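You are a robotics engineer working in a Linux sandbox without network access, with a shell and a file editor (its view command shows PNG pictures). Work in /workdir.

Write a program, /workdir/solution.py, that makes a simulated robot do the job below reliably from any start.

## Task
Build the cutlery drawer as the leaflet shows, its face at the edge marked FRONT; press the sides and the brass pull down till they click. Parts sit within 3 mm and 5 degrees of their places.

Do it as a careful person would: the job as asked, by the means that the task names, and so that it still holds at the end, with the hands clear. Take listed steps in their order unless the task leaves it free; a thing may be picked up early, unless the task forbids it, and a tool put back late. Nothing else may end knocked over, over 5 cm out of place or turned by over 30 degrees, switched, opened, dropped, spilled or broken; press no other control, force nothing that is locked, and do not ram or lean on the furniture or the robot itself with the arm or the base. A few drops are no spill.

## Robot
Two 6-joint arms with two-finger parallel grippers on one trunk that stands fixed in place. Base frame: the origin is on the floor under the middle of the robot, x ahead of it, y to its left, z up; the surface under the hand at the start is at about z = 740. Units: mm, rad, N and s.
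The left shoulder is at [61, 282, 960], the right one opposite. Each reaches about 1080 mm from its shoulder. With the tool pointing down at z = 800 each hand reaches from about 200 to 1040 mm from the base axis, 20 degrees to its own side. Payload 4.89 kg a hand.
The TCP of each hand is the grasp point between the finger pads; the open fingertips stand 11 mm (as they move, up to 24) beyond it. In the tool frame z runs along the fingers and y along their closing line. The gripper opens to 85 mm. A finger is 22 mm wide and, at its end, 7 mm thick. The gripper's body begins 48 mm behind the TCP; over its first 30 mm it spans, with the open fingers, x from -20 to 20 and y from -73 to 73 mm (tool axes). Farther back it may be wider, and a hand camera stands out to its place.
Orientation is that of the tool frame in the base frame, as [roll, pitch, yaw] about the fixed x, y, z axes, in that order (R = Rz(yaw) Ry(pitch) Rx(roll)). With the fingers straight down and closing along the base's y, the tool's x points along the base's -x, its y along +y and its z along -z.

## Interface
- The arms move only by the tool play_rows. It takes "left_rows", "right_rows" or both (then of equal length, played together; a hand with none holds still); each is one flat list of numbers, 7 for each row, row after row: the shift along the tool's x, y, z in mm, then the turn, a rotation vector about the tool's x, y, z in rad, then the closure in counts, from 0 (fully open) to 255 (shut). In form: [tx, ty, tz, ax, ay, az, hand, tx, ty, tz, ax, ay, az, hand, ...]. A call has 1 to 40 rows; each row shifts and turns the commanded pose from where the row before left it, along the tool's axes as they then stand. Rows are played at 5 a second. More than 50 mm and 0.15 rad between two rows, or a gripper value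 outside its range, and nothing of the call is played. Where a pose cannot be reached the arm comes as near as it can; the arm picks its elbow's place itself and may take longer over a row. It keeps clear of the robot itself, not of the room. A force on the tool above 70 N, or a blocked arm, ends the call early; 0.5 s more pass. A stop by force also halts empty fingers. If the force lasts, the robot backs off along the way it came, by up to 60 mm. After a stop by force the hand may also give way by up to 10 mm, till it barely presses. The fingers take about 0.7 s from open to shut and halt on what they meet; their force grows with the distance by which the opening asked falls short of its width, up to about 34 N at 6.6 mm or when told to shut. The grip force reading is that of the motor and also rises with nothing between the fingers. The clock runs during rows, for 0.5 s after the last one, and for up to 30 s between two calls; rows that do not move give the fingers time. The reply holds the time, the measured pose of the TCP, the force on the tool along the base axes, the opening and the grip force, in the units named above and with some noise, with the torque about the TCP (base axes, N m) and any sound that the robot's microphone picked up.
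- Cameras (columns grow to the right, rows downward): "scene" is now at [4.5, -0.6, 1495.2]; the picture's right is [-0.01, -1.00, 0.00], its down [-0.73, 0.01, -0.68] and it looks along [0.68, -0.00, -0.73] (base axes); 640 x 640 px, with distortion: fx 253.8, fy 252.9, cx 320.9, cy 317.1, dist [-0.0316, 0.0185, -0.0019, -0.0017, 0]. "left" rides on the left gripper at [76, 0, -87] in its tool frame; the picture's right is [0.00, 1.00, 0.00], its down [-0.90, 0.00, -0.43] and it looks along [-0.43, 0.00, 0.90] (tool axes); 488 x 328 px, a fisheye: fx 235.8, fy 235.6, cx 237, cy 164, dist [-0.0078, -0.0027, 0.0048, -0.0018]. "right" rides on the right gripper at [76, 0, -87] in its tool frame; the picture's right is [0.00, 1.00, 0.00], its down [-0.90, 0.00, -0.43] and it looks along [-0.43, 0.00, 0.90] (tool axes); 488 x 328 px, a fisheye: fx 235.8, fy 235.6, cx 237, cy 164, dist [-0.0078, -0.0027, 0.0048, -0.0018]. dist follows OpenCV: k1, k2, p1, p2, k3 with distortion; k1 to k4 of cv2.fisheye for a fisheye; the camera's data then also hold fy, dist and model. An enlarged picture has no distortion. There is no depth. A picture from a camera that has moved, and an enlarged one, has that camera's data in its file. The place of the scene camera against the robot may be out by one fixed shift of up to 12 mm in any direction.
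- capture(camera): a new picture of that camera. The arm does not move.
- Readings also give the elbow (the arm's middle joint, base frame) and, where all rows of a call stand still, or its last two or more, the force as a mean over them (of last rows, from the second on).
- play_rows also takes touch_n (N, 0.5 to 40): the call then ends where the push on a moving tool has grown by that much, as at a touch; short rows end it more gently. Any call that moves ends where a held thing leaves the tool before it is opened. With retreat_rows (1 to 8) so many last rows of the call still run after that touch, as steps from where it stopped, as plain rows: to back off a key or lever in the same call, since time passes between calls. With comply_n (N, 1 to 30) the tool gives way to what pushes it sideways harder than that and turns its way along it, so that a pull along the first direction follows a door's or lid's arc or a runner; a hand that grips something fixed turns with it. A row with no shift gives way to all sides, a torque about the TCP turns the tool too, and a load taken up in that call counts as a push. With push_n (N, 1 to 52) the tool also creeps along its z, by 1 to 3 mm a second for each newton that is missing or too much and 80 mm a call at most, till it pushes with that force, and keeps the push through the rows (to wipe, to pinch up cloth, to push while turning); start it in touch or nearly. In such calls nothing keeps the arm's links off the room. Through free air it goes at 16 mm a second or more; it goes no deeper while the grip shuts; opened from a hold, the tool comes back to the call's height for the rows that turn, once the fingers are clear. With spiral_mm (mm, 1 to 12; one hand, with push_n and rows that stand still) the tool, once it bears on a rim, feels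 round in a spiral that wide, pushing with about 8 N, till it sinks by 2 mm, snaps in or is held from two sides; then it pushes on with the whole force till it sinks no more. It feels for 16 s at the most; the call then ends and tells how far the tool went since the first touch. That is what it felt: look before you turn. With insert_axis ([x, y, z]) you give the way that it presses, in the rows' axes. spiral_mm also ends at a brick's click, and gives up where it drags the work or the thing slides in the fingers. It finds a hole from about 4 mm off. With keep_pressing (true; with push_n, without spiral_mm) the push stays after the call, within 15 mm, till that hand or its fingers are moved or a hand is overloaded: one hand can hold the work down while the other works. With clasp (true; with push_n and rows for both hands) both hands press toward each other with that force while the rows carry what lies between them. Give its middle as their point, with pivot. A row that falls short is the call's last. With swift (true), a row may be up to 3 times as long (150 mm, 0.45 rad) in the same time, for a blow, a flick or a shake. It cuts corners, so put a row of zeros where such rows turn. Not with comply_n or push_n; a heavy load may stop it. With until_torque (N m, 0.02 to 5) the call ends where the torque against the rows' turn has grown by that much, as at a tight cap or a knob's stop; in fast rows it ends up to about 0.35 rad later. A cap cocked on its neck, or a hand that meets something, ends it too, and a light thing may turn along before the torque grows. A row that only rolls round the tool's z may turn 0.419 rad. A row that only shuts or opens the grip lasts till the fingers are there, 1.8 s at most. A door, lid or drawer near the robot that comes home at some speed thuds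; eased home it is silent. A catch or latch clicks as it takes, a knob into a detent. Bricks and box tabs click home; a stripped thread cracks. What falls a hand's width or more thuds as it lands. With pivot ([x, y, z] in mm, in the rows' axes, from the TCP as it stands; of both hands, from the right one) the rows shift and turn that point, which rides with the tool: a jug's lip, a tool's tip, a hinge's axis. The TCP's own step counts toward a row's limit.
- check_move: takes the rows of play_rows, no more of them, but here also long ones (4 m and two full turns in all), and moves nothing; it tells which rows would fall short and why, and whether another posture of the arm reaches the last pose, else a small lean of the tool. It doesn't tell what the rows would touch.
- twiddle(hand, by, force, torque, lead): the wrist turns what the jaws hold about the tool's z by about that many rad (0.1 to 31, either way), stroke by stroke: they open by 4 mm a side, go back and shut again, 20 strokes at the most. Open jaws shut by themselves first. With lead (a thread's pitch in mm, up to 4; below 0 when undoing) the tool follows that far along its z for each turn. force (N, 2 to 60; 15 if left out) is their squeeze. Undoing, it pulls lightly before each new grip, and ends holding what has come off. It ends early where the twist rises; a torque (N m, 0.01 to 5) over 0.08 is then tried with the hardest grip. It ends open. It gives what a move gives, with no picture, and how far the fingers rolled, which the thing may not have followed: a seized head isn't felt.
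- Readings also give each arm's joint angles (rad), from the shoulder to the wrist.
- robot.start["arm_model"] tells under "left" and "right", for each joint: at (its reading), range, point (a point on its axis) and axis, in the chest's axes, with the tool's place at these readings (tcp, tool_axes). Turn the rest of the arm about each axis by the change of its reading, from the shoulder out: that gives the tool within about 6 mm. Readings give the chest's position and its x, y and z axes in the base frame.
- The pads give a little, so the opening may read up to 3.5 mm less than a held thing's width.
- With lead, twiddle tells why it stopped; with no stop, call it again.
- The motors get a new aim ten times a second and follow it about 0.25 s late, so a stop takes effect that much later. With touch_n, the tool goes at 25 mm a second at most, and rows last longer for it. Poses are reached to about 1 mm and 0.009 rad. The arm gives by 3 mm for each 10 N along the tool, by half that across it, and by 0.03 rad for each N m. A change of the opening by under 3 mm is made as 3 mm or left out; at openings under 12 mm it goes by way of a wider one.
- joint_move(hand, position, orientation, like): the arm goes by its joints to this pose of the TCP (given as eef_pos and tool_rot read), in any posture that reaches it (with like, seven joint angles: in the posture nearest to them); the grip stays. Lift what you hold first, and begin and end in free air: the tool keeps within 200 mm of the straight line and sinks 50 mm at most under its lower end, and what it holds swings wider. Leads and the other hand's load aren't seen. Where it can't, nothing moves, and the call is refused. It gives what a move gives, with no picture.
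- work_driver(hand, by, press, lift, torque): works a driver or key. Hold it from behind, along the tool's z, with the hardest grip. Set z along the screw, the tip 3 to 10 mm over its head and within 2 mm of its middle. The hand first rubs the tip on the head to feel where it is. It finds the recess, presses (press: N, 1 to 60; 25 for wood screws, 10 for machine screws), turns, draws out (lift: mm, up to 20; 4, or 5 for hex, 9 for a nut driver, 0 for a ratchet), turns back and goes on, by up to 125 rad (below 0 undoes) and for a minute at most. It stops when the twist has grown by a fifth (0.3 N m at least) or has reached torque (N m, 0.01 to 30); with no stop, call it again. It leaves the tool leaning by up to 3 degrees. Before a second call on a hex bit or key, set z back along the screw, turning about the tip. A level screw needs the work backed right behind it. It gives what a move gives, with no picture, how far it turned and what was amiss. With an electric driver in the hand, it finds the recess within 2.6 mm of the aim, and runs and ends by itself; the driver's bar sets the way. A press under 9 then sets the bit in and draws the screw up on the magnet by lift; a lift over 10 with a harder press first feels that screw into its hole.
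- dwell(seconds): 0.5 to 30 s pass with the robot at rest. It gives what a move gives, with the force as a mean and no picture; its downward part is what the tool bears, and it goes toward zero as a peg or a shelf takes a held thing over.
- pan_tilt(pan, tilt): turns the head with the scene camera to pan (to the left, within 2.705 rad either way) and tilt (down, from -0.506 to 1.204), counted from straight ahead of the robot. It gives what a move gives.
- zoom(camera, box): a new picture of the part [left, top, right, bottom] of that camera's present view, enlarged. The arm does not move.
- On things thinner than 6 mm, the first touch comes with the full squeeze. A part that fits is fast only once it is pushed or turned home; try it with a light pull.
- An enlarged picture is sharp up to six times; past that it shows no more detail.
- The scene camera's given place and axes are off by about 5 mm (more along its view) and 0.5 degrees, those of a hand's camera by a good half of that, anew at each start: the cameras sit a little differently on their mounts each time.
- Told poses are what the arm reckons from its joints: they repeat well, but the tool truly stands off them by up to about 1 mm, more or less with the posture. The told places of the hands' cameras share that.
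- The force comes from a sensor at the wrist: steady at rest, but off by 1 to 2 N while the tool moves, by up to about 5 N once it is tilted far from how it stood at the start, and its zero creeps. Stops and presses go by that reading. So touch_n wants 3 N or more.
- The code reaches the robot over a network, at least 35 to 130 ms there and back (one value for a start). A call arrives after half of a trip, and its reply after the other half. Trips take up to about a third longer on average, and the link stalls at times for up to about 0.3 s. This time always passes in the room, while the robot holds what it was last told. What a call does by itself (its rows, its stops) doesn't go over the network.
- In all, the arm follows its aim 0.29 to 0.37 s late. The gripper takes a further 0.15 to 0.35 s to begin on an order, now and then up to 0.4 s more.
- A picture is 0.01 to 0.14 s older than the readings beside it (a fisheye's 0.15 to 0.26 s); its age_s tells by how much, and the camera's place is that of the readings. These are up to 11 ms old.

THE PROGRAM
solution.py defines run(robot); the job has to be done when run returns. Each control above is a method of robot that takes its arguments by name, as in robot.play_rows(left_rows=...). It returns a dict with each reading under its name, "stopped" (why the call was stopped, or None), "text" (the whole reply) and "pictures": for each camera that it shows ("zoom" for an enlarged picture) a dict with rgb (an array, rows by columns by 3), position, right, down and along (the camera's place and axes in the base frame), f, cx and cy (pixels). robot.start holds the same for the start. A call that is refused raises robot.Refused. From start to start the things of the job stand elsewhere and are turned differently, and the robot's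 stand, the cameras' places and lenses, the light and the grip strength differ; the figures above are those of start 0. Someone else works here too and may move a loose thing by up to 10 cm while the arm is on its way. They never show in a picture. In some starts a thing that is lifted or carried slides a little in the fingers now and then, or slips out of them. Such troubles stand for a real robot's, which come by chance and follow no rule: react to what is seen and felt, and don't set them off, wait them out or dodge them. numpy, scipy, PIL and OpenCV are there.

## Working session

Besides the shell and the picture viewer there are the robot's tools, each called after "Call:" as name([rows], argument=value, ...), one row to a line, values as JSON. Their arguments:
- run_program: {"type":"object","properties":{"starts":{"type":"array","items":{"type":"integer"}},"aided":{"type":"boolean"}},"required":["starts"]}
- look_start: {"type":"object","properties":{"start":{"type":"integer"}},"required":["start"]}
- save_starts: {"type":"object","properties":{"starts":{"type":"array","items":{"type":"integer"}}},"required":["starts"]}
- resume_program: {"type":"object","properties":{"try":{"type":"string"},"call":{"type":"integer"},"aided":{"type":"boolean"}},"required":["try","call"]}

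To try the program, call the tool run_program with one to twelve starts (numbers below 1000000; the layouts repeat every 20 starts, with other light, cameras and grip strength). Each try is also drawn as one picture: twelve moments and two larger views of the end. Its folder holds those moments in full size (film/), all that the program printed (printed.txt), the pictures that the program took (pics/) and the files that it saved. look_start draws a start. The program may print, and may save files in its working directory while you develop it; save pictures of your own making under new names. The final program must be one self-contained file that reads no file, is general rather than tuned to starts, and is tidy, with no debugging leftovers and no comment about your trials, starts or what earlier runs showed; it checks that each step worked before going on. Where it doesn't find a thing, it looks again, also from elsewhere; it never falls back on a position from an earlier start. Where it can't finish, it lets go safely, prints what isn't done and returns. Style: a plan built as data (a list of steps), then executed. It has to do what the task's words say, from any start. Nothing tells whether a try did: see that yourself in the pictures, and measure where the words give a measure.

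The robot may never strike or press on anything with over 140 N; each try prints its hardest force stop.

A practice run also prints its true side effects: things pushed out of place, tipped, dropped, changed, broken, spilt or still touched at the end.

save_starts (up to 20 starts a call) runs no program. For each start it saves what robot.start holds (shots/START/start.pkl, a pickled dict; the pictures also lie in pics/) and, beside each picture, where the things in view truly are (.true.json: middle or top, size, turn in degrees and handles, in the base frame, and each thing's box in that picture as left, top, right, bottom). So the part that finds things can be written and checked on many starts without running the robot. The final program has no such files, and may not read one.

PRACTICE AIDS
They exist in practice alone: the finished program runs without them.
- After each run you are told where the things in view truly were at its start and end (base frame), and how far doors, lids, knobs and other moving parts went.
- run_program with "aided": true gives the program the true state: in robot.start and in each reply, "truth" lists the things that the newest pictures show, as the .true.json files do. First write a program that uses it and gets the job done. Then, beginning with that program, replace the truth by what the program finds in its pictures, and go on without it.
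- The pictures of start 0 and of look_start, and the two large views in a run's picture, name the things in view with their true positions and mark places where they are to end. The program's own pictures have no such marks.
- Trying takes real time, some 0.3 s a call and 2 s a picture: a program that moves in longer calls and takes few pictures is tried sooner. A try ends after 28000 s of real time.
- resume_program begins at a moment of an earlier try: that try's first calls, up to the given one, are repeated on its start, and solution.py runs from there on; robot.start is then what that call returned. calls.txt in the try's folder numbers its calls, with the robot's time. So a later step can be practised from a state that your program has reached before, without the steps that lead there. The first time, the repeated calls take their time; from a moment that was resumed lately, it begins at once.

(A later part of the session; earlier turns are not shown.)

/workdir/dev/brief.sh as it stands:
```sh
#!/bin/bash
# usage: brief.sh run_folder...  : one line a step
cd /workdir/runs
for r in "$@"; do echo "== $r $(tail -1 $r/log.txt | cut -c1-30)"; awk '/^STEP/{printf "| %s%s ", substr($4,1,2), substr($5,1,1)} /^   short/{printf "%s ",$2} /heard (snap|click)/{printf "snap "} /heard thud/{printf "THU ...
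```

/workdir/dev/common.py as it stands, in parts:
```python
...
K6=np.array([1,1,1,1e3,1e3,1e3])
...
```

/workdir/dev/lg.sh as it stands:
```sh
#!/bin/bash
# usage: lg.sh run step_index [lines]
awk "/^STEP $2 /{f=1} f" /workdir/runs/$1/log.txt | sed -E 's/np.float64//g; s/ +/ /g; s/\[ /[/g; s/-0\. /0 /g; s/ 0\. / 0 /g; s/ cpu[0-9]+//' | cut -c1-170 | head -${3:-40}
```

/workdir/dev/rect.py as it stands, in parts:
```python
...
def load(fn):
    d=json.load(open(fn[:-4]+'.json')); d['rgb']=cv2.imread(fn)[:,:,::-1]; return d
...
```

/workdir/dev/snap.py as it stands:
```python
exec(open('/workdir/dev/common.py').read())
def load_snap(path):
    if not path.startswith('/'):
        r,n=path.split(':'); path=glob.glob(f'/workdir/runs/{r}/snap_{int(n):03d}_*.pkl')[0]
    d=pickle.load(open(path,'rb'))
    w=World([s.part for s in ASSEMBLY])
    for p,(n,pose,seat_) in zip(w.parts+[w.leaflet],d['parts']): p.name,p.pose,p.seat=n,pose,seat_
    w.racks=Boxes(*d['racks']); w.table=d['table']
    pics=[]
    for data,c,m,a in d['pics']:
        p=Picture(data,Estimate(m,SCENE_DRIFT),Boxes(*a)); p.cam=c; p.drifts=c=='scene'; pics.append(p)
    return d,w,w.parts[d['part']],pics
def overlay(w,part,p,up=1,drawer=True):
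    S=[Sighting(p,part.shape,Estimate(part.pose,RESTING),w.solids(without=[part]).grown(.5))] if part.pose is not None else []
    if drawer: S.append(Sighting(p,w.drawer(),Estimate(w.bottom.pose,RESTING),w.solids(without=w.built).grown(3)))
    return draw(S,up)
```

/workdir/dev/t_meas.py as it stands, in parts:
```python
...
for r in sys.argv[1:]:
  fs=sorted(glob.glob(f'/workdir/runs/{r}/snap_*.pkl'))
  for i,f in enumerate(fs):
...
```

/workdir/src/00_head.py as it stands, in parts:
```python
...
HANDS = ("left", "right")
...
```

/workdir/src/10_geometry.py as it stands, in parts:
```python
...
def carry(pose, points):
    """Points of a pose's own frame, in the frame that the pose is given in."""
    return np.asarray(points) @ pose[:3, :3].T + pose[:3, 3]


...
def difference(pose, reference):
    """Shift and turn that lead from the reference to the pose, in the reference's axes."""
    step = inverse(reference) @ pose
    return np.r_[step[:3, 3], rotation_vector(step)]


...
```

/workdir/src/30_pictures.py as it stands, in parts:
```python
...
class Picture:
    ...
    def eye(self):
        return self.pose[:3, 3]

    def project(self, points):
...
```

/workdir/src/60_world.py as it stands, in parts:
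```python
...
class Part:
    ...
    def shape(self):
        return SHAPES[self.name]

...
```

```bash
cd /workdir && bash dev/brief.sh 022_start{125,128,129,132,138,126,137} | cut -c1-700; bash dev/lg.sh 022_start136 2 60
```

```text
== 022_start125 end 730 494 cpu 62.692016832
|  |  set_down drag | les 1.8 press snap | ris 1.7 press snap | inf 0.4 | ba 0.4 | crd -0.3 | lod -0.0 | lod 0.3 | lod 0.2 | shd -0.1 | shd 0.3 | fa -0.4 | pu 0.5 press snap | ti -0.4 |  |  
== 022_start128 end 790 519 cpu 69.331719774
|  |  set_down set_down | les 1.2 press snap | ris 0.8 press snap | inf -0.3 | ba -1.2 | crd -0.2 | lod 63.2 -0.3 | lod 0.0 | lod 0.1 | shd 0.3 | shd 0.0 | fa <the face slipped out of the right hand> find -0.7 | pu 1.1 press snap | ti -0.1 |  |  
== 022_start129 end 954 627 cpu 92.238046351
|  |  set_down drag | les 1.6 press snap | ris 0.4 press snap | inf 0.1 | ba 0.3 | crd -0.2 | lod 0.5 | lod 0.2 | lod 0.8 | shd 64.9 0.1 | shd 41.5 41.1 43.0 67.0 44.3 -1.3 | fa -0.5 | pu drag find 12.4 1.0 press snap | ti -0.3 |  |  
== 022_start132 end 867 539 cpu 88.59092699
|  |  set_down drag | les 1.9 press snap | ris 1.8 press snap | inf -0.3 | ba 0.3 | crd THUD <the cross divider slipped out of the right hand> find hand_over 0.1 | lod 0.0 | lod 0.4 | lod -0.3 | shd -0.4 | shd -0.0 | fa 0.3 | pu -0.2 press snap | ti <the till slipped out of the right hand> find <the till slipped out of the right hand> find -0.4 |  |  
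== 022_start138 end 720 477 cpu 58.056892624
|  |  set_down | les 1.7 press snap | ris 1.8 press snap | inf 0.0 | ba 64.5 -0.2 | crd -0.4 | lod 0.3 | lod 0.4 | lod 6.1 | shd 0.3 | shd 0.1 | fa 3.7 | pu 1.2 press snap | ti -0.3 |  |  
== 022_start126 end 755 511 cpu 69.51505077
|  |  set_down drag | les 10.0 1.4 press snap | ris 1.3 press snap | inf 0.1 | ba 0.5 | crd -0.3 | lod -0.6 | lod -0.6 | lod 4.5 | shd -0.2 | shd -0.7 | fa -0.4 | pu drag find 0.9 press snap | ti -0.4 |  |  
== 022_start137 end 828 500 cpu 68.962685137
|  |  set_down drag | les 1.2 press snap | ris 1.5 press snap | inf -0.1 | ba -0.6 | crd 50.1 -0.1 | lod 0.9 | lod 0.4 | lod 0.4 | shd 4.9 | shd -0.1 | fa -0.1 | pu 0.5 press snap | ti 0.2 |  |  
STEP 2 #63 left side
[136s #63] build_in left side
[136s #63] pick left side
 scores ((0.85), (0.85))
 confirm [-1. 0.1 0 0 0 -1.5] err None
 scores ((0.87), (0.84))
 confirm [-0.1 0.2 0 0 0 0.6] err None
transfer left 0.04485742922545535
[156s #75] insert left left side 
 drawer 0.93
 part 0.24 [1.4 0 -12.1 0 -87.5 -0.1] err None drawer [0.2 -0.5 0.6] err None
 drawer 0.94
 part 0.30 [1.9 0 -0.6 0 15.7 -0.2] err None drawer [0.1 0.1 0.7] err None
 drawer 0.94
 part 0.30 [1.1 0 2.4 0 16.7 -0.1] err None drawer [0. -0.1 -0.8] err None
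 drawer 0.94
 part 0.30 [0.8 0 -4. 0 -28. -0.1] err None drawer [0 0.4 0.8] err None
 drawer 0.94
 part 0.36 [1.5 0 0.1 0 33.7 -0.2] err None drawer [-0.1 -0.2 -0.5] err None
 reach [0.3 0.6 -0.3 -0.6 -1.4 -0.5]
 rim 9 force [0.7 -0.3 0.1] [0.0, 0.08, 0.0] None
 short -0.9 (0, 0)
[177s #97] secure left side left side
[177s #97] press left side 
 pressing [0. 0 0.] [0. 0 0.] [-1.1 0.1 2.9] wanted [-0.01 0.12 22.9 ]
 pressing [-0.4 0.1 0 ] [-0.3 0.02 -5.2 ] [-0.6 0.6 10.8] wanted [-0.01 0.16 30.8 ]
 pressing [-0.4 -0.1 -0.1] [-0.49 0.13 -10.4 ] [-2.5 1.9 21.4] wanted [-0.01 0.22 41.4 ]
 pressing [-0.4 0.3 -0.1] [-1.15 0.59 -15.6 ] [-5.5 2. 33.3] wanted [-0.02 0.28 53.3 ]
 pressing [-0.4 0.9 -4.3] [-2.61 1.03 -20.8 ] [-0.4 2.5 34. ] wanted [-0.02 0.29 54. ]
 pressing [-0.5 1. -9.4] [-2.75 1.64 -26. ] [0. 1.4 34. ] wanted [-0.02 0.29 54. ]
 pressing [-0.4 1.2 -14.4] [-2.72 1.93 -31.2 ] [-0.6 1.1 34.4] wanted [-0.02 0.29 54.4 ]
 pressing [-0.6 1. -19.7] [-2.9 2.14 -36.4 ] [-0.8 0.3 34.4] wanted [-0.02 0.29 54.4 ]
 pressing [-0.5 0.6 -25.3] [-3.1 2.15 -41.6 ] [-1.1 0 34.3] wanted [-0.02 0.29 54.3 ]
 pressing [-0.7 0.8 -30.2] [-3.41 2.07 -46.8 ] [1.4 0.2 34.2] wanted [-0.02 0.29 54.2 ]
 pressing [-0.7 0.9 -35.2] [-3.01 2.03 -52. ] [-1.2 0.5 34. ] wanted [-0.02 0.29 54. ]
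 pressing [-0.6 0.9 -40.6] [-3.31 2.05 -57.2 ] [-1.4 0.7 34.5] wanted [-0.02 0.29 54.5 ]
 pressed [-1.1 1. -46. ] [1. 1.2 34.1] excess -10.3
[199s #113] press left side 
SETBACK there was nothing to press on
[204s #116] get_clear
[206s #118] build_in left side
[206s #118] secure left side left side
[206s #118] press left side 
SETBACK there was nothing to press on
[211s #121] get_clear
[213s #122] build_in left side
[213s #122] secure left side left side
[213s #122] press left side 
SETBACK there was nothing to press on
[218s #125] get_clear
[220s #126] build_in left side
[220s #126] secure left side left side
[220s #126] press left side 
SETBACK there was nothing to press on
[224s #129] get_clear
[226s #130] build_in left side
[226s #130] secure left side left side
[226s #130] press left side 
SETBACK there was nothing to press on
[230s #133] get_clear
```

```bash
cd /workdir && ls runs/022_start136 runs/022_start136/pics | head -80; sed -n 60,115p runs/022_start136/calls.txt | cut -c1-170; cat dev/v1.py dev/v2.py
```

```text
runs/022_start136:
calls.txt
film
film.png
log.txt
pics
printed.txt
snap_032_find.pkl
snap_036_find.pkl
snap_040_find.pkl
snap_044_find.pkl
snap_048_find.pkl
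snap_052_find.pkl
snap_069_confirm.pkl
snap_071_confirm.pkl
snap_078_measure.pkl
snap_081_measure.pkl
snap_084_measure.pkl
snap_087_measure.pkl
snap_090_measure.pkl
solution.py
state_00.pkl
state_01.pkl
state_02.pkl
state_16.pkl

runs/022_start136/pics:
000_left.json
000_left.png
000_right.json
000_right.png
000_scene.json
000_scene.png
004_zoom.json
004_zoom.png
005_zoom.json
005_zoom.png
006_zoom.json
006_zoom.png
007_zoom.json
007_zoom.png
008_zoom.json
008_zoom.png
009_zoom.json
009_zoom.png
012_left.json
012_left.png
014_left.json
014_left.png
017_left.json
017_left.png
021_right.json
021_right.png
023_right.json
023_right.png
026_right.json
026_right.png
030_left.json
030_left.png
034_right.json
034_right.png
038_left.json
038_left.png
039_zoom.json
039_zoom.png
040_zoom.json
040_zoom.png
043_left.json
043_left.png
044_zoom.json
044_zoom.png
045_zoom.json
045_zoom.png
048_left.json
048_left.png
049_zoom.json
049_zoom.png
050_zoom.json
050_zoom.png
052_left.json
60 131.6 s play_rows
61 132.7 s play_rows
62 136.5 s play_rows
63 136.6 s capture
64 140.3 s play_rows
65 141.4 s play_rows
66 142.7 s play_rows
67 146.6 s play_rows
68 147.6 s play_rows
69 147.7 s capture
70 149.0 s play_rows
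71 149.1 s capture
72 150.2 s play_rows
73 152.9 s play_rows
74 154.4 s play_rows
75 156.5 s play_rows
76 159.0 s play_rows
77 159.0 s capture
78 159.1 s zoom
79 160.5 s play_rows
80 160.6 s capture
81 160.6 s zoom
82 162.1 s play_rows
83 162.1 s capture
84 162.2 s zoom
85 163.6 s play_rows
86 163.7 s capture
87 163.7 s zoom
88 165.1 s play_rows
89 165.2 s capture
90 165.3 s zoom
91 166.7 s play_rows
92 168.0 s play_rows
93 168.8 s play_rows
94 172.7 s play_rows
95 173.8 s play_rows
96 175.5 s play_rows
97 176.8 s play_rows
98 178.2 s play_rows
99 179.5 s play_rows
100 181.2 s play_rows
101 182.5 s play_rows
102 183.8 s play_rows
103 185.1 s play_rows
104 186.3 s play_rows
105 187.6 s play_rows
106 188.9 s play_rows
107 190.1 s play_rows
108 191.5 s play_rows
109 192.8 s play_rows
110 194.1 s play_rows
111 195.3 s play_rows
112 196.6 s play_rows
113 198.7 s play_rows
114 200.4 s play_rows
115 202.4 s play_rows
exec(open('/workdir/dev/snap.py').read())
rows=[]
for a in sys.argv[1:]:
    d,w,part,pics=load_snap(a)
    row=[]
    for p in pics:
        px=p.project(part.shape.hull.at(part.pose).grown(14).corners()[0]); c=(px.min(0)+px.max(0))/2; r=np.ptp(px,axis=0).max()/2
        up=400/(2*r)
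        M=np.array([[up,0,200-up*c[0]],[0,up,200-up*c[1]]])
        im=cv2.warpAffine(np.ascontiguousarray(p.rgb),M,(400,400),flags=cv2.INTER_CUBIC)
        im=np.uint8(255*(im/255.)**0.6)
        im2=im.copy()
        e,sup=Sighting(p,part.shape,Estimate(part.pose,RESTING),w.solids(without=[part]).grown(.5)).support()
        for q,v in zip(p.project(e.points),sup): cv2.circle(im2,tuple(np.round((M@np.r_[q,1])*16).astype(int)),24,(int(255*(1-v)),int(255*v),0),-1,cv2.LINE_AA,4)
        row+=[im,im2]
    row=row[-4:]
    rows.append(np.hstack(row))
cv2.imwrite('/workdir/pics/v.png',np.vstack(rows)[...,::-1])
# full pictures of a snap with the part's and the drawer's edges after re-running the measure
exec(open('/workdir/dev/snap.py').read())
rows=[]
for a in sys.argv[1:]:
    d,w,part,pics=load_snap(a); row=[]
    for p in pics:
        up=720/p.size[1] if p.cam!='scene' else 720/p.size[1]
        im=overlay(w,part,p,up); row.append(np.uint8(255*(im/255.)**0.7))
    rows.append(np.hstack([row[0],row[-1]]))
cv2.imwrite('/workdir/pics/v.png',np.vstack(rows)[...,::-1])
```

View /workdir/runs/022_start136/film.png

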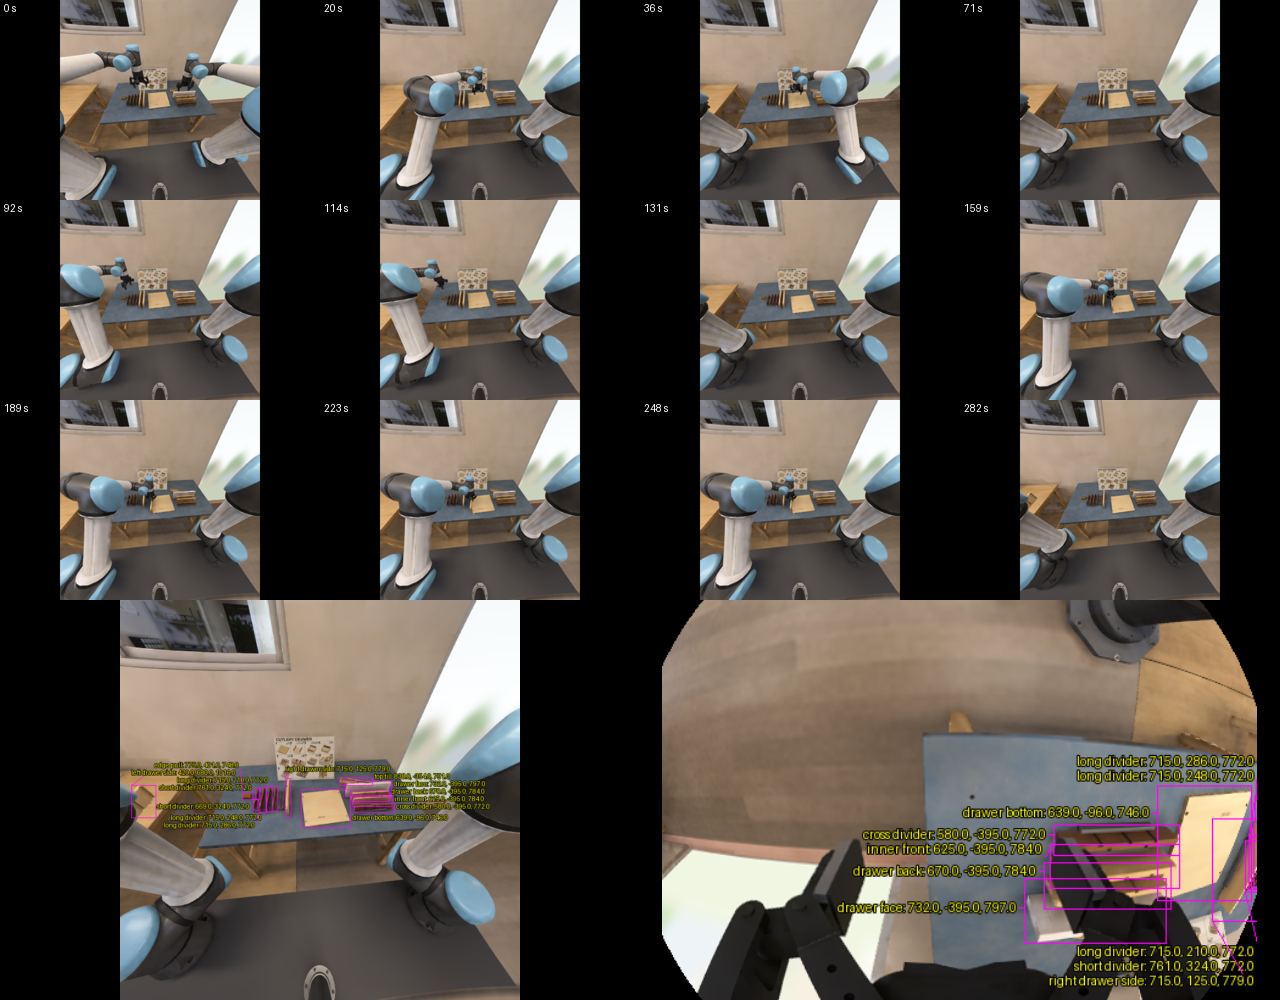

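```bash
cd /workdir && export OMP_NUM_THREADS=1 OPENBLAS_NUM_THREADS=1 && python3 dev/v2.py 022_start136:78 022_start136:90; head -c 1500 runs/022_start136/log.txt
```

```text
STEP 0 #0 
[0s #0 cpu0] survey
[50s #27 cpu21] look_for short divider 
   found [(np.float64(0.67), 64), (np.float64(0.67), 64), (np.float64(0.58), 41)]
   at [671.31 324.63 772.15] up [0. 0. 1.] err None
   found [(np.float64(0.66), 119), (np.float64(0.67), 124), (np.float64(0.66), 111)]
   at [669.32 324.71 772.32] up [-0.01 -0.    1.  ] err None
[79s #36 cpu28] look_for short divider 
   found [(np.float64(0.66), 61), (np.float64(0.66), 61), (np.float64(0.43), 20)]
   at [763.2  324.32 771.79] up [0.01 0.   1.  ] err None
   found [(np.float64(0.69), 123), (np.float64(0.67), 121), (np.float64(0.54), 76)]
   at [761.49 323.5  771.96] up [0.01 0.04 1.  ] err None
[92s #44 cpu34] look_for pull 
   found [(np.float64(0.56), 99), (np.float64(0.59), 112), (np.float64(0.6), 118)]
   at [774.07 401.79 750.66] up [-0.03 -0.01  1.  ] err None
   found [(np.float64(0.58), 213), (np.float64(0.62), 248), (np.float64(0.63), 261)]
   at [775.   401.49 749.06] up [-0.03  0.    1.  ] err None
STEP 1 #52 
[105s #52 cpu41] prepare
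site [-72. -40.]
[105s #52 cpu42] drag bottom   
   drawer 0.87
STEP 2 #63 left side
[136s #63 cpu43] build_in left side
[136s #63 cpu43] pick  left side
   scores (np.float64(0.85), np.float64(0.85))
   confirm [-1.   0.1  0.  -0.  -0.  -1.5] err None
   scores (np.float64(0.87), np.float64(0.84))
   confirm [-0.1  0.2  0.  -0.  -0.   0.6] err None
transfer left 0.04485742922545535
[156s #75 cpu43] insert left left side 
   drawer 0.93
   part 0.24 [  1.4   0.  -1
```

View /workdir/pics/v.png

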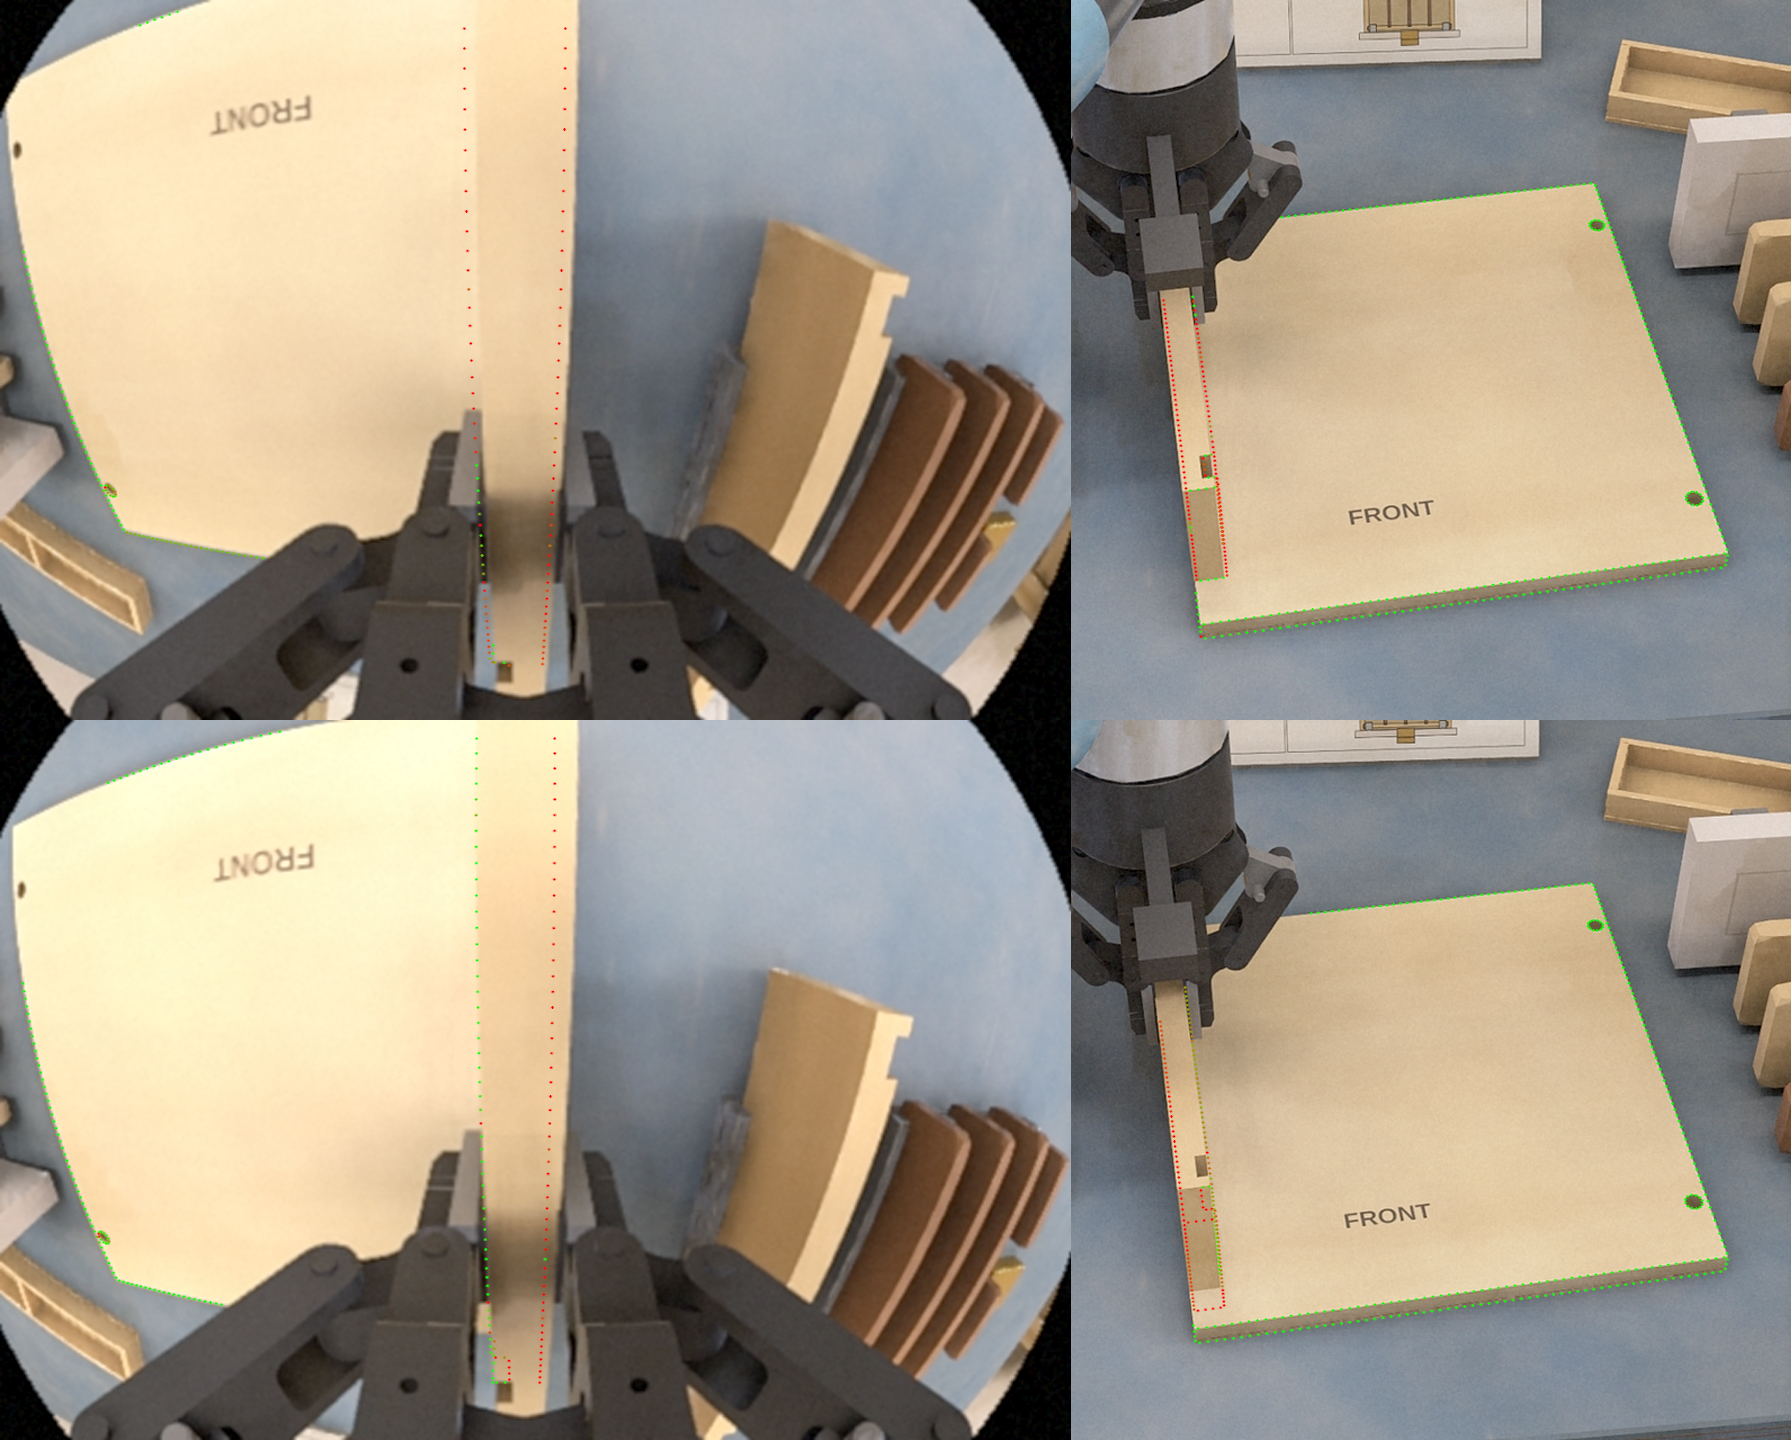

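```bash
cd /workdir && export OMP_NUM_THREADS=1 OPENBLAS_NUM_THREADS=1 && cat > dev/t_sym.py <<'E'
# where is the gripper's plane of symmetry in the hand pictures, against the calibrated mount?
exec(open('/workdir/dev/snap.py').read())
import json
def sym(rgb, rows):
    g=cv2.GaussianBlur(rgb.astype(np.float32).mean(2),(0,0),1)[rows]
    dark=np.clip((110-g)/60,0,1)
    best=[]
    us=np.arange(225,255,0.25); k=np.arange(3,150.)
    for u in us:
        a=np.array([np.interp(u+k,np.arange(g.shape[1]),r) for r in dark]); b=np.array([np.interp(u-k,np.arange(g.shape[1]),r) for r in dark])
        best.append(np.abs(a-b).mean())
    return us[np.argmin(best)]
for r in sys.argv[1:]:
    st=pickle.load(open(f'/workdir/runs/{r}/state_02.pkl','rb'))
    print(r,{k:(difference(m,np.eye(4))*K6).round(1) for k,m in st['mounts'].items() if k!='scene'})
    seen=set()
    for f in sorted(glob.glob(f'/workdir/runs/{r}/snap_*.pkl')):
        d,w,part,pics=load_snap(f); p=pics[0]
        tag=(p.cam,d['tag'])
        if p.fisheye is None or tag in seen or d['tag']=='find': continue
        seen.add(tag)
        tool=d['tools'][HANDS.index(p.cam)]
        if d['tag']=='confirm' and len(pics)>1: continue
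        pred=p.project(carry(tool,np.array([[11,0,10.],[14,0,-30.]])))
        print('   ',f[-20:],p.cam,'pred',pred.round(1).ravel(),'seen tips',sym(p.rgb,slice(200,230)),'knuckles',sym(p.rgb,slice(245,300)))
E
python3 dev/t_sym.py 022_start{136,133,126,125,128,137}
```

```text
022_start136 {'left': array([-0.1,  1.3,  4.6,  1.4,  3.1, -3.4]), 'right': array([-2.6,  1.5, -1.7, -0.5,  1.5,  4. ])}
    snap_069_confirm.pkl left pred [234.8 197.4 234.3 256.1] seen tips 237.0 knuckles 236.75
    snap_078_measure.pkl left pred [234.5 198.3 234.  257.4] seen tips 237.75 knuckles 237.25
022_start133 {'left': array([ 1.3,  0.1,  4.6,  0.9, -1.1, -2.3]), 'right': array([-2.1,  3.1, -0.3,  0.9, -0.8, -1.7])}
    snap_043_confirm.pkl left pred [232.  199.9 230.  259.7] seen tips 235.0 knuckles 235.0
    snap_052_measure.pkl left pred [235.7 199.8 234.8 259.8] seen tips 235.25 knuckles 234.25
    snap_173_confirm.pkl right pred [241.5 191.6 243.3 245.8] seen tips 239.5 knuckles 240.25
    snap_290_measure.pkl right pred [242.2 191.6 244.2 245.7] seen tips 248.5 knuckles 240.5
022_start126 {'left': array([ 0.9, -2. , -0.4,  3.7,  4.1,  0.4]), 'right': array([ 0.1, -2.7,  1.9,  2.7, -0.5, -6. ])}
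    snap_039_confirm.pkl left pred [231.9 203.  230.5 259.7] seen tips 233.5 knuckles 233.75
    snap_048_measure.pkl left pred [231.6 203.1 230.2 260. ] seen tips 233.0 knuckles 233.25
    snap_113_confirm.pkl right pred [234.7 206.1 233.5 265.6] seen tips 235.25 knuckles 234.75
    snap_124_measure.pkl right pred [235.2 205.3 234.4 264.8] seen tips 225.25 knuckles 234.75
022_start125 {'left': array([ 0.8, -1.3,  1.3,  0.8,  3.8,  0.7]), 'right': array([-1.6,  2.3,  1.7,  7.5, -0.4,  1.3])}
    snap_040_confirm.pkl right pred [239.  197.  240.1 253.3] seen tips 240.25 knuckles 241.25
    snap_050_measure.pkl right pred [238.5 197.7 239.4 254.4] seen tips 240.25 knuckles 241.5
    snap_070_confirm.pkl left pred [235.6 202.5 235.6 260.7] seen tips 233.5 knuckles 234.0
    snap_080_measure.pkl left pred [234.9 201.1 234.7 258.8] seen tips 233.5 knuckles 233.25
022_start128 {'left': array([ 0.8, -3.1,  3.5, -1.7,  2.3, -2.1]), 'right': array([ 1.3, -0.3,  6.1,  0.8, -1.9,  0.3])}
    snap_051_measure.pkl right pred [235.4 202.9 234.8 264.8] seen tips 233.5 knuckles 233.5
    snap_081_confirm.pkl left pred [235.7 205.2 235.7 265.9] seen tips 234.25 knuckles 234.25
    snap_092_measure.pkl left pred [232.9 205.9 231.7 266.4] seen tips 234.75 knuckles 233.5
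022_start137 {'left': array([ 0.5,  0.6, 13. ,  0.8,  2.2, -1.4]), 'right': array([ 3.1,  3.6, -4.1, -1.7,  1.8,  3.5])}
    snap_040_confirm.pkl right pred [230.3 189.3 228.2 240.3] seen tips 229.75 knuckles 230.25
    snap_049_measure.pkl right pred [230.2 189.2 228.1 240.4] seen tips 225.25 knuckles 230.5
    snap_069_confirm.pkl left pred [233.6 200.1 232.5 267.4] seen tips 236.0 knuckles 236.25
    snap_081_measure.pkl left pred [235.1 203.2 234.5 270.6] seen tips 236.75 knuckles 236.5
```

```bash
cd /workdir && bash dev/lg.sh 022_start120 3 45; echo; bash dev/lg.sh 022_start135 3 50
```

```text
STEP 3 #86 right side
[162s #86] build_in right side
[162s #86] pick right side
 scores ((0.88), (0.88))
 confirm [0.6 -0.2 0 0 0 0.9] err None
 scores ((0.9), (0.86))
 confirm [0. 0 0 0 0 -0.1] err None
transfer left 0.06475891284808247
[174s #95] insert left right side 
 call 96 play_rows | stopped in row 13 (left hand): the held thing left the tool; the commanded pose is now the | heard 
SETBACK the right side slipped out of the left hand
[177s #96] get_clear
[180s #98] build_in right side
[180s #98] find right side
[180s #98] look_for right side 
 found [((0.15), -115), None, None]
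 at [702.35 -93.99 794.75] up [0.02 -0.04 1. ] err None
 found [((0.06), -350), None, ((0.4), 171)]
 at [679.08 -121.48 798.96] up [-0.03 0.85 0.52] err None
 found [((0.12), -435), None, ((0.39), 217)]
 at [679.03 -121.46 798.96] up [-0.03 0.85 0.52] err None
 found [((0.08), -687), None, ((0.39), 265)]
 at [679.1 -121.48 798.89] up [-0.03 0.85 0.52] err None
[286s #133] look_for right side 
 found [None, ((0.28), -33), ((0.26), -46)]
 at [848.26 760.93 783.65] up [0. 0 1.] err None
 found [None, ((0.29), -49), ((0.27), -77)]
 at [847.86 760.55 783.62] up [0. 0 1.] err None
 found [None, ((0.26), -133), ((0.25), -148)]
 at [847.86 760.56 783.79] up [0. 0 1.] err None
[349s #162] look_for right side 
 found [((0.21), -82), ((0.25), -51), ((0.26), -47)]
 at [834.88 748.65 807.72] up [-0.03 0 1. ] err None
 found [((0.21), -162), ((0.27), -73), ((0.27), -74)]
 at [847.26 760.04 783.94] up [0. 0 1.] err None
 found [((0.21), -262), ((0.25), -149), ((0.25), -153)]
 at [871.32 761.06 775.45] up [0 0 1.] err None
SETBACK the right side isn't to be seen
[405s #187] get_clear
[405s #187] build_in right side
[405s #187] find right side
[405s #187] look_for right side 
 found [((0.16), -107), None, None]
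 at [705.42 -93.82 790.88] up [0.02 -0.02 1. ] err None
 found [((0.06), -353), None, None]

STEP 3 #78 right side
[157s #78] build_in right side
[157s #78] pick right side
 scores ((0.76), (0.76))
 confirm [0.4 0.6 0 0. 0 -0.6] err None
 scores ((0.81), (0.86))
 confirm [-0.3 -0.2 0 0 0 0.5] err None
transfer left 0.03506597184201045
[171s #87] insert left right side 
 call 90 play_rows | stopped in row 5 (left hand): the held thing left the tool; the commanded pose is now the | heard 
SETBACK the right side slipped out of the left hand
[177s #90] get_clear
[180s #92] build_in right side
[180s #92] find right side
[180s #92] look_for right side 
 found [((0.06), -174), None, ((0.84), 290)]
 at [707. -163.37 755.55] up [-0.02 -0.99 -0.14] err None
[189s #97] park right side 
[189s #97] hand_over right side 
[189s #97] pick right side
 scores ((0.78), (0.78))
 confirm [-0.3 -0.1 0.3 -6.7 -0.4 0.9] err None
 scores ((0.79), (0.75))
 confirm [0 -0.1 -0.1 -6.9 0.7 -0.5] err None
 part 0.56 [1.9 -0.5 0 0 0. 3.2] err None
 scores ((0.75), (0.75))
SETBACK the right side stands otherwise than it seemed
[237s #111] get_clear
[238s #112] build_in right side
[238s #112] park right side 
[238s #112] hand_over right side 
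[238s #112] pick right side
 part 0.61 [-0.6 0.1 0 0 -0.2 -0.8] err None
 scores ((0.77), (0.77))
SETBACK the right side stands otherwise than it seemed
[244s #117] get_clear
[246s #118] build_in right side
[246s #118] park right side 
[246s #118] hand_over right side 
[246s #118] pick right side
 part 0.59 [1. 2.3 0 0 -0.1 -1.5] err None
 scores ((0.75), (0.75))
SETBACK the right side stands otherwise than it seemed
[252s #123] get_clear
[253s #124] build_in right side
[253s #124] park right side 
[253s #124] hand_over right side 
[253s #124] pick right side
 part 0.60 [-0.4 -2.1 0 0 -0.1 0.6] err None
 scores ((0.78), (0.78))
```

```bash
cd /workdir && export OMP_NUM_THREADS=1 OPENBLAS_NUM_THREADS=1 && ls runs/022_start120 | grep snap | head -20; ls runs/022_start135 | grep snap | sed -n 8,24p; cat > dev/v4.py <<'E'
# raw pictures of snaps (last three), side by side
exec(open('/workdir/dev/snap.py').read())
rows=[]
for a in sys.argv[1:]:
    d,w,part,pics=load_snap(a); row=[]
    for p in pics[-3:]:
        im=np.ascontiguousarray(p.rgb); up=500/im.shape[0]
        im=overlay(w,part,p,up,drawer=False) if part.pose is not None else cv2.resize(im,None,fx=up,fy=up,interpolation=cv2.INTER_AREA)
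        row.append(im)
    row=np.hstack(row); rows.append(np.pad(row,((0,0),(0,max(0,2000-row.shape[1])),(0,0)))[:,:2000])
cv2.imwrite('/workdir/pics/v.png',np.vstack(rows)[...,::-1])
E
python3 dev/v4.py $(ls runs/022_start120/snap_*find.pkl | head -3 | sed 's#^#/workdir/#')
```

```text
snap_035_confirm.pkl
snap_038_confirm.pkl
snap_045_measure.pkl
snap_062_confirm.pkl
snap_064_confirm.pkl
snap_072_measure.pkl
snap_077_measure.pkl
snap_086_measure.pkl
snap_089_confirm.pkl
snap_091_confirm.pkl
snap_1009_find.pkl
snap_1013_find.pkl
snap_1018_find.pkl
snap_1037_find.pkl
snap_103_find.pkl
snap_1042_find.pkl
snap_1046_find.pkl
snap_1064_find.pkl
snap_1068_find.pkl
snap_1074_find.pkl
snap_083_confirm.pkl
snap_097_find.pkl
snap_099_confirm.pkl
snap_101_confirm.pkl
snap_108_measure.pkl
snap_111_confirm.pkl
snap_115_measure.pkl
snap_117_confirm.pkl
snap_121_measure.pkl
snap_123_confirm.pkl
snap_127_measure.pkl
snap_129_confirm.pkl
snap_133_measure.pkl
snap_135_confirm.pkl
snap_139_measure.pkl
snap_141_confirm.pkl
snap_145_measure.pkl
```

View /workdir/pics/v.png

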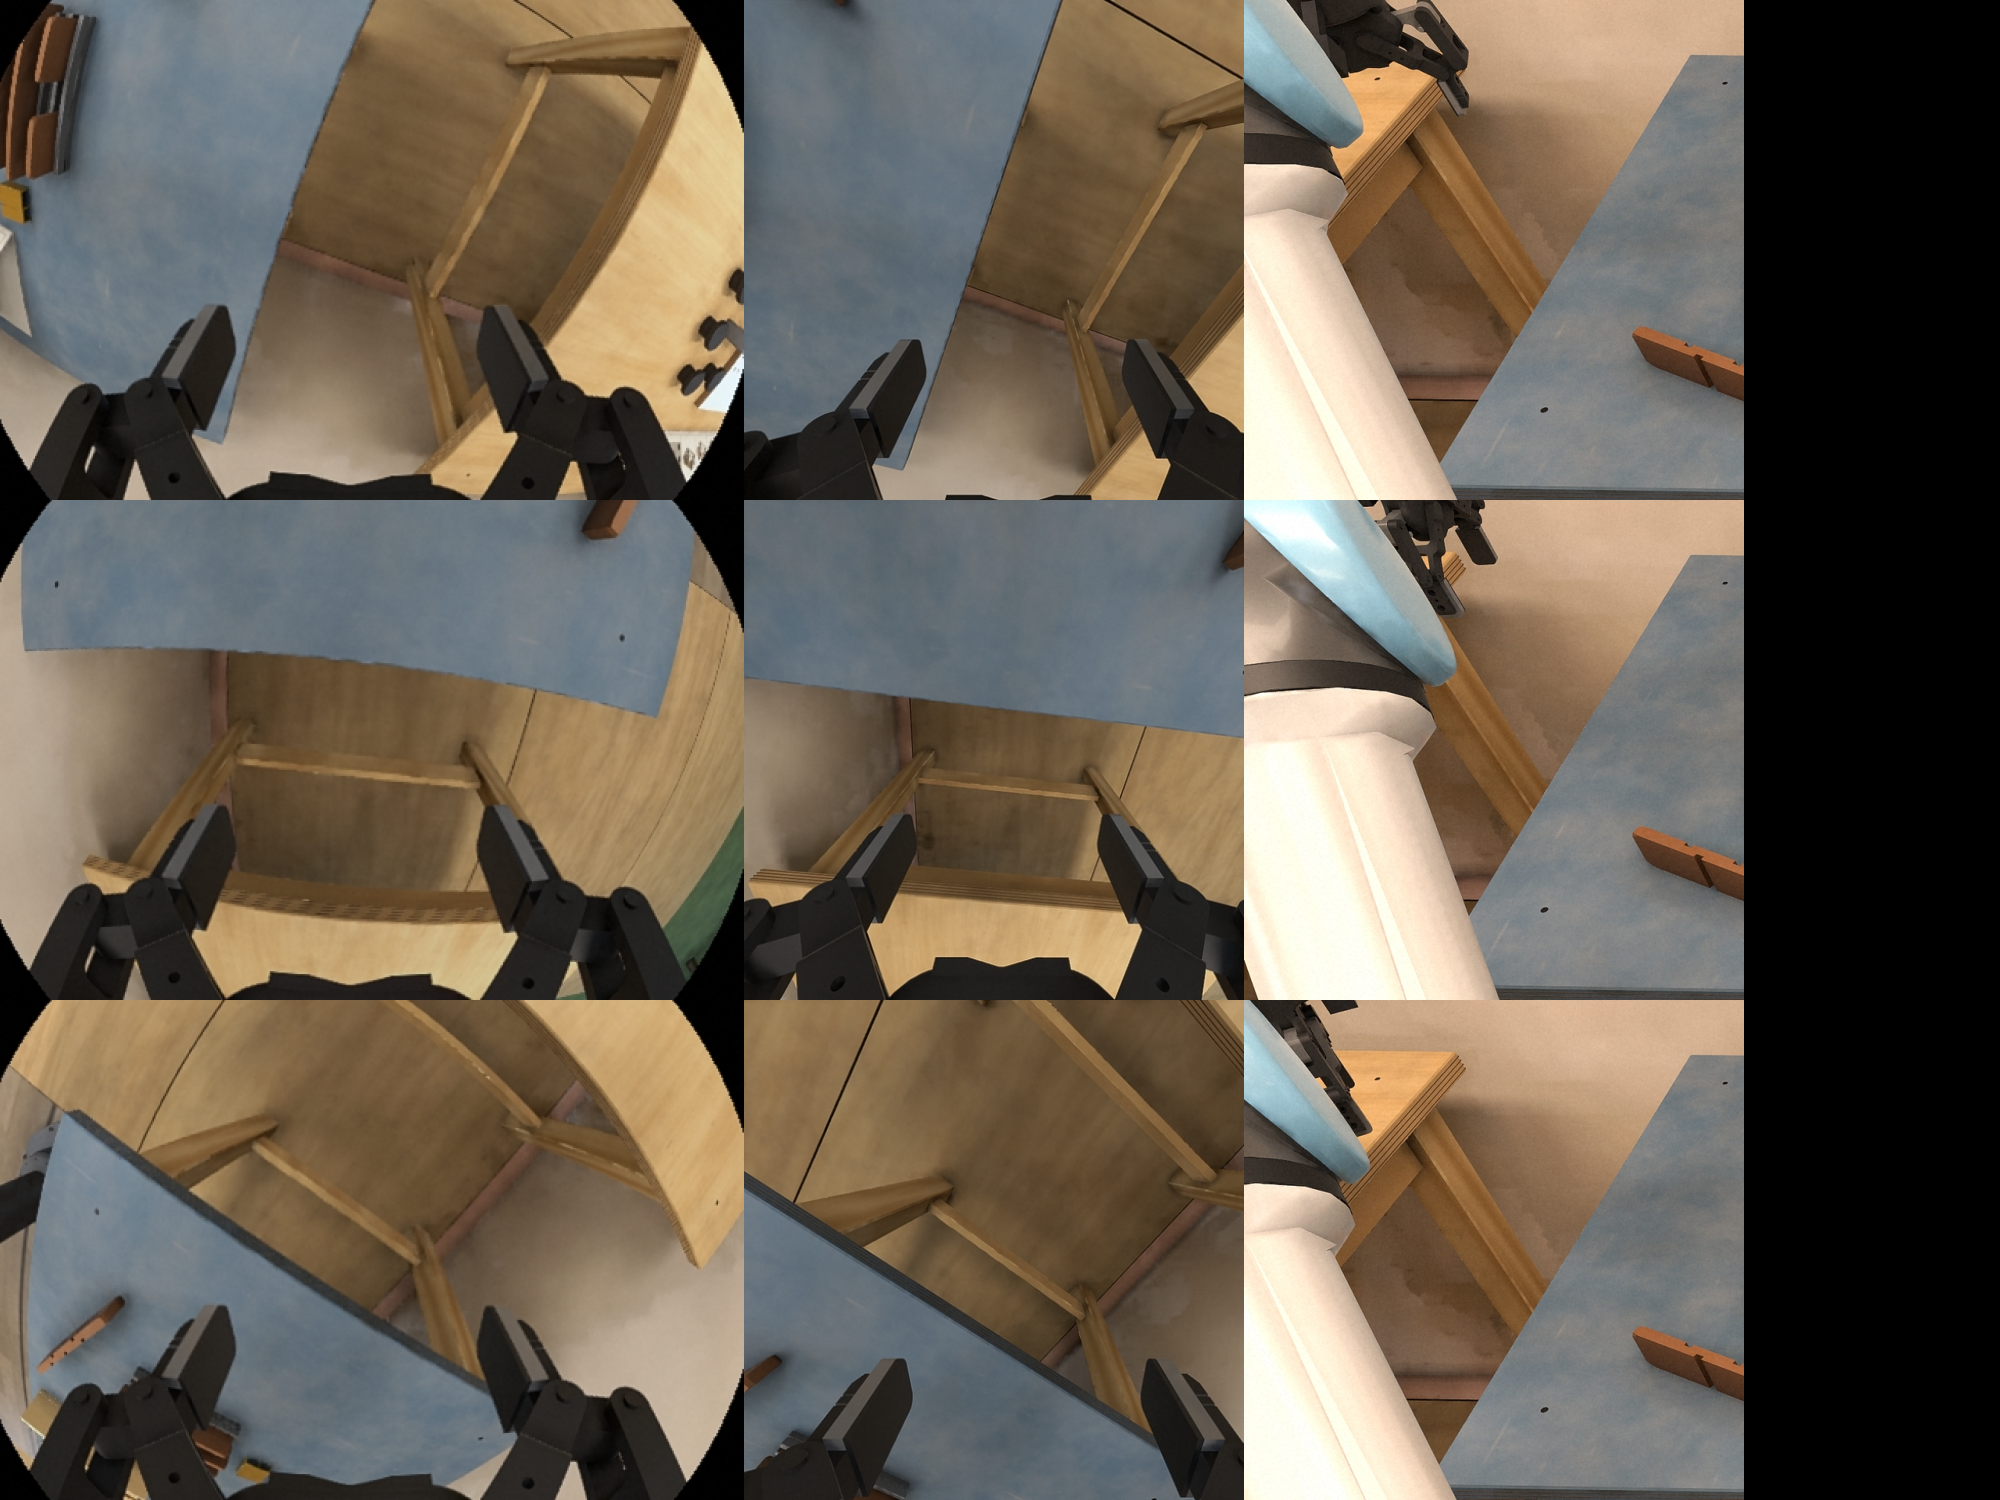

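```bash
cd /workdir && export OMP_NUM_THREADS=1 OPENBLAS_NUM_THREADS=1 && ls runs/022_start120 | grep 'snap_1[01]._'; python3 dev/v4.py 022_start120:103 022_start135:111; python3 -c "
import cv2; im=cv2.imread('/workdir/pics/v.png'); cv2.imwrite('/workdir/pics/v.png',im[:,:1750])"
```

```text
snap_103_find.pkl
snap_107_find.pkl
snap_114_find.pkl
```

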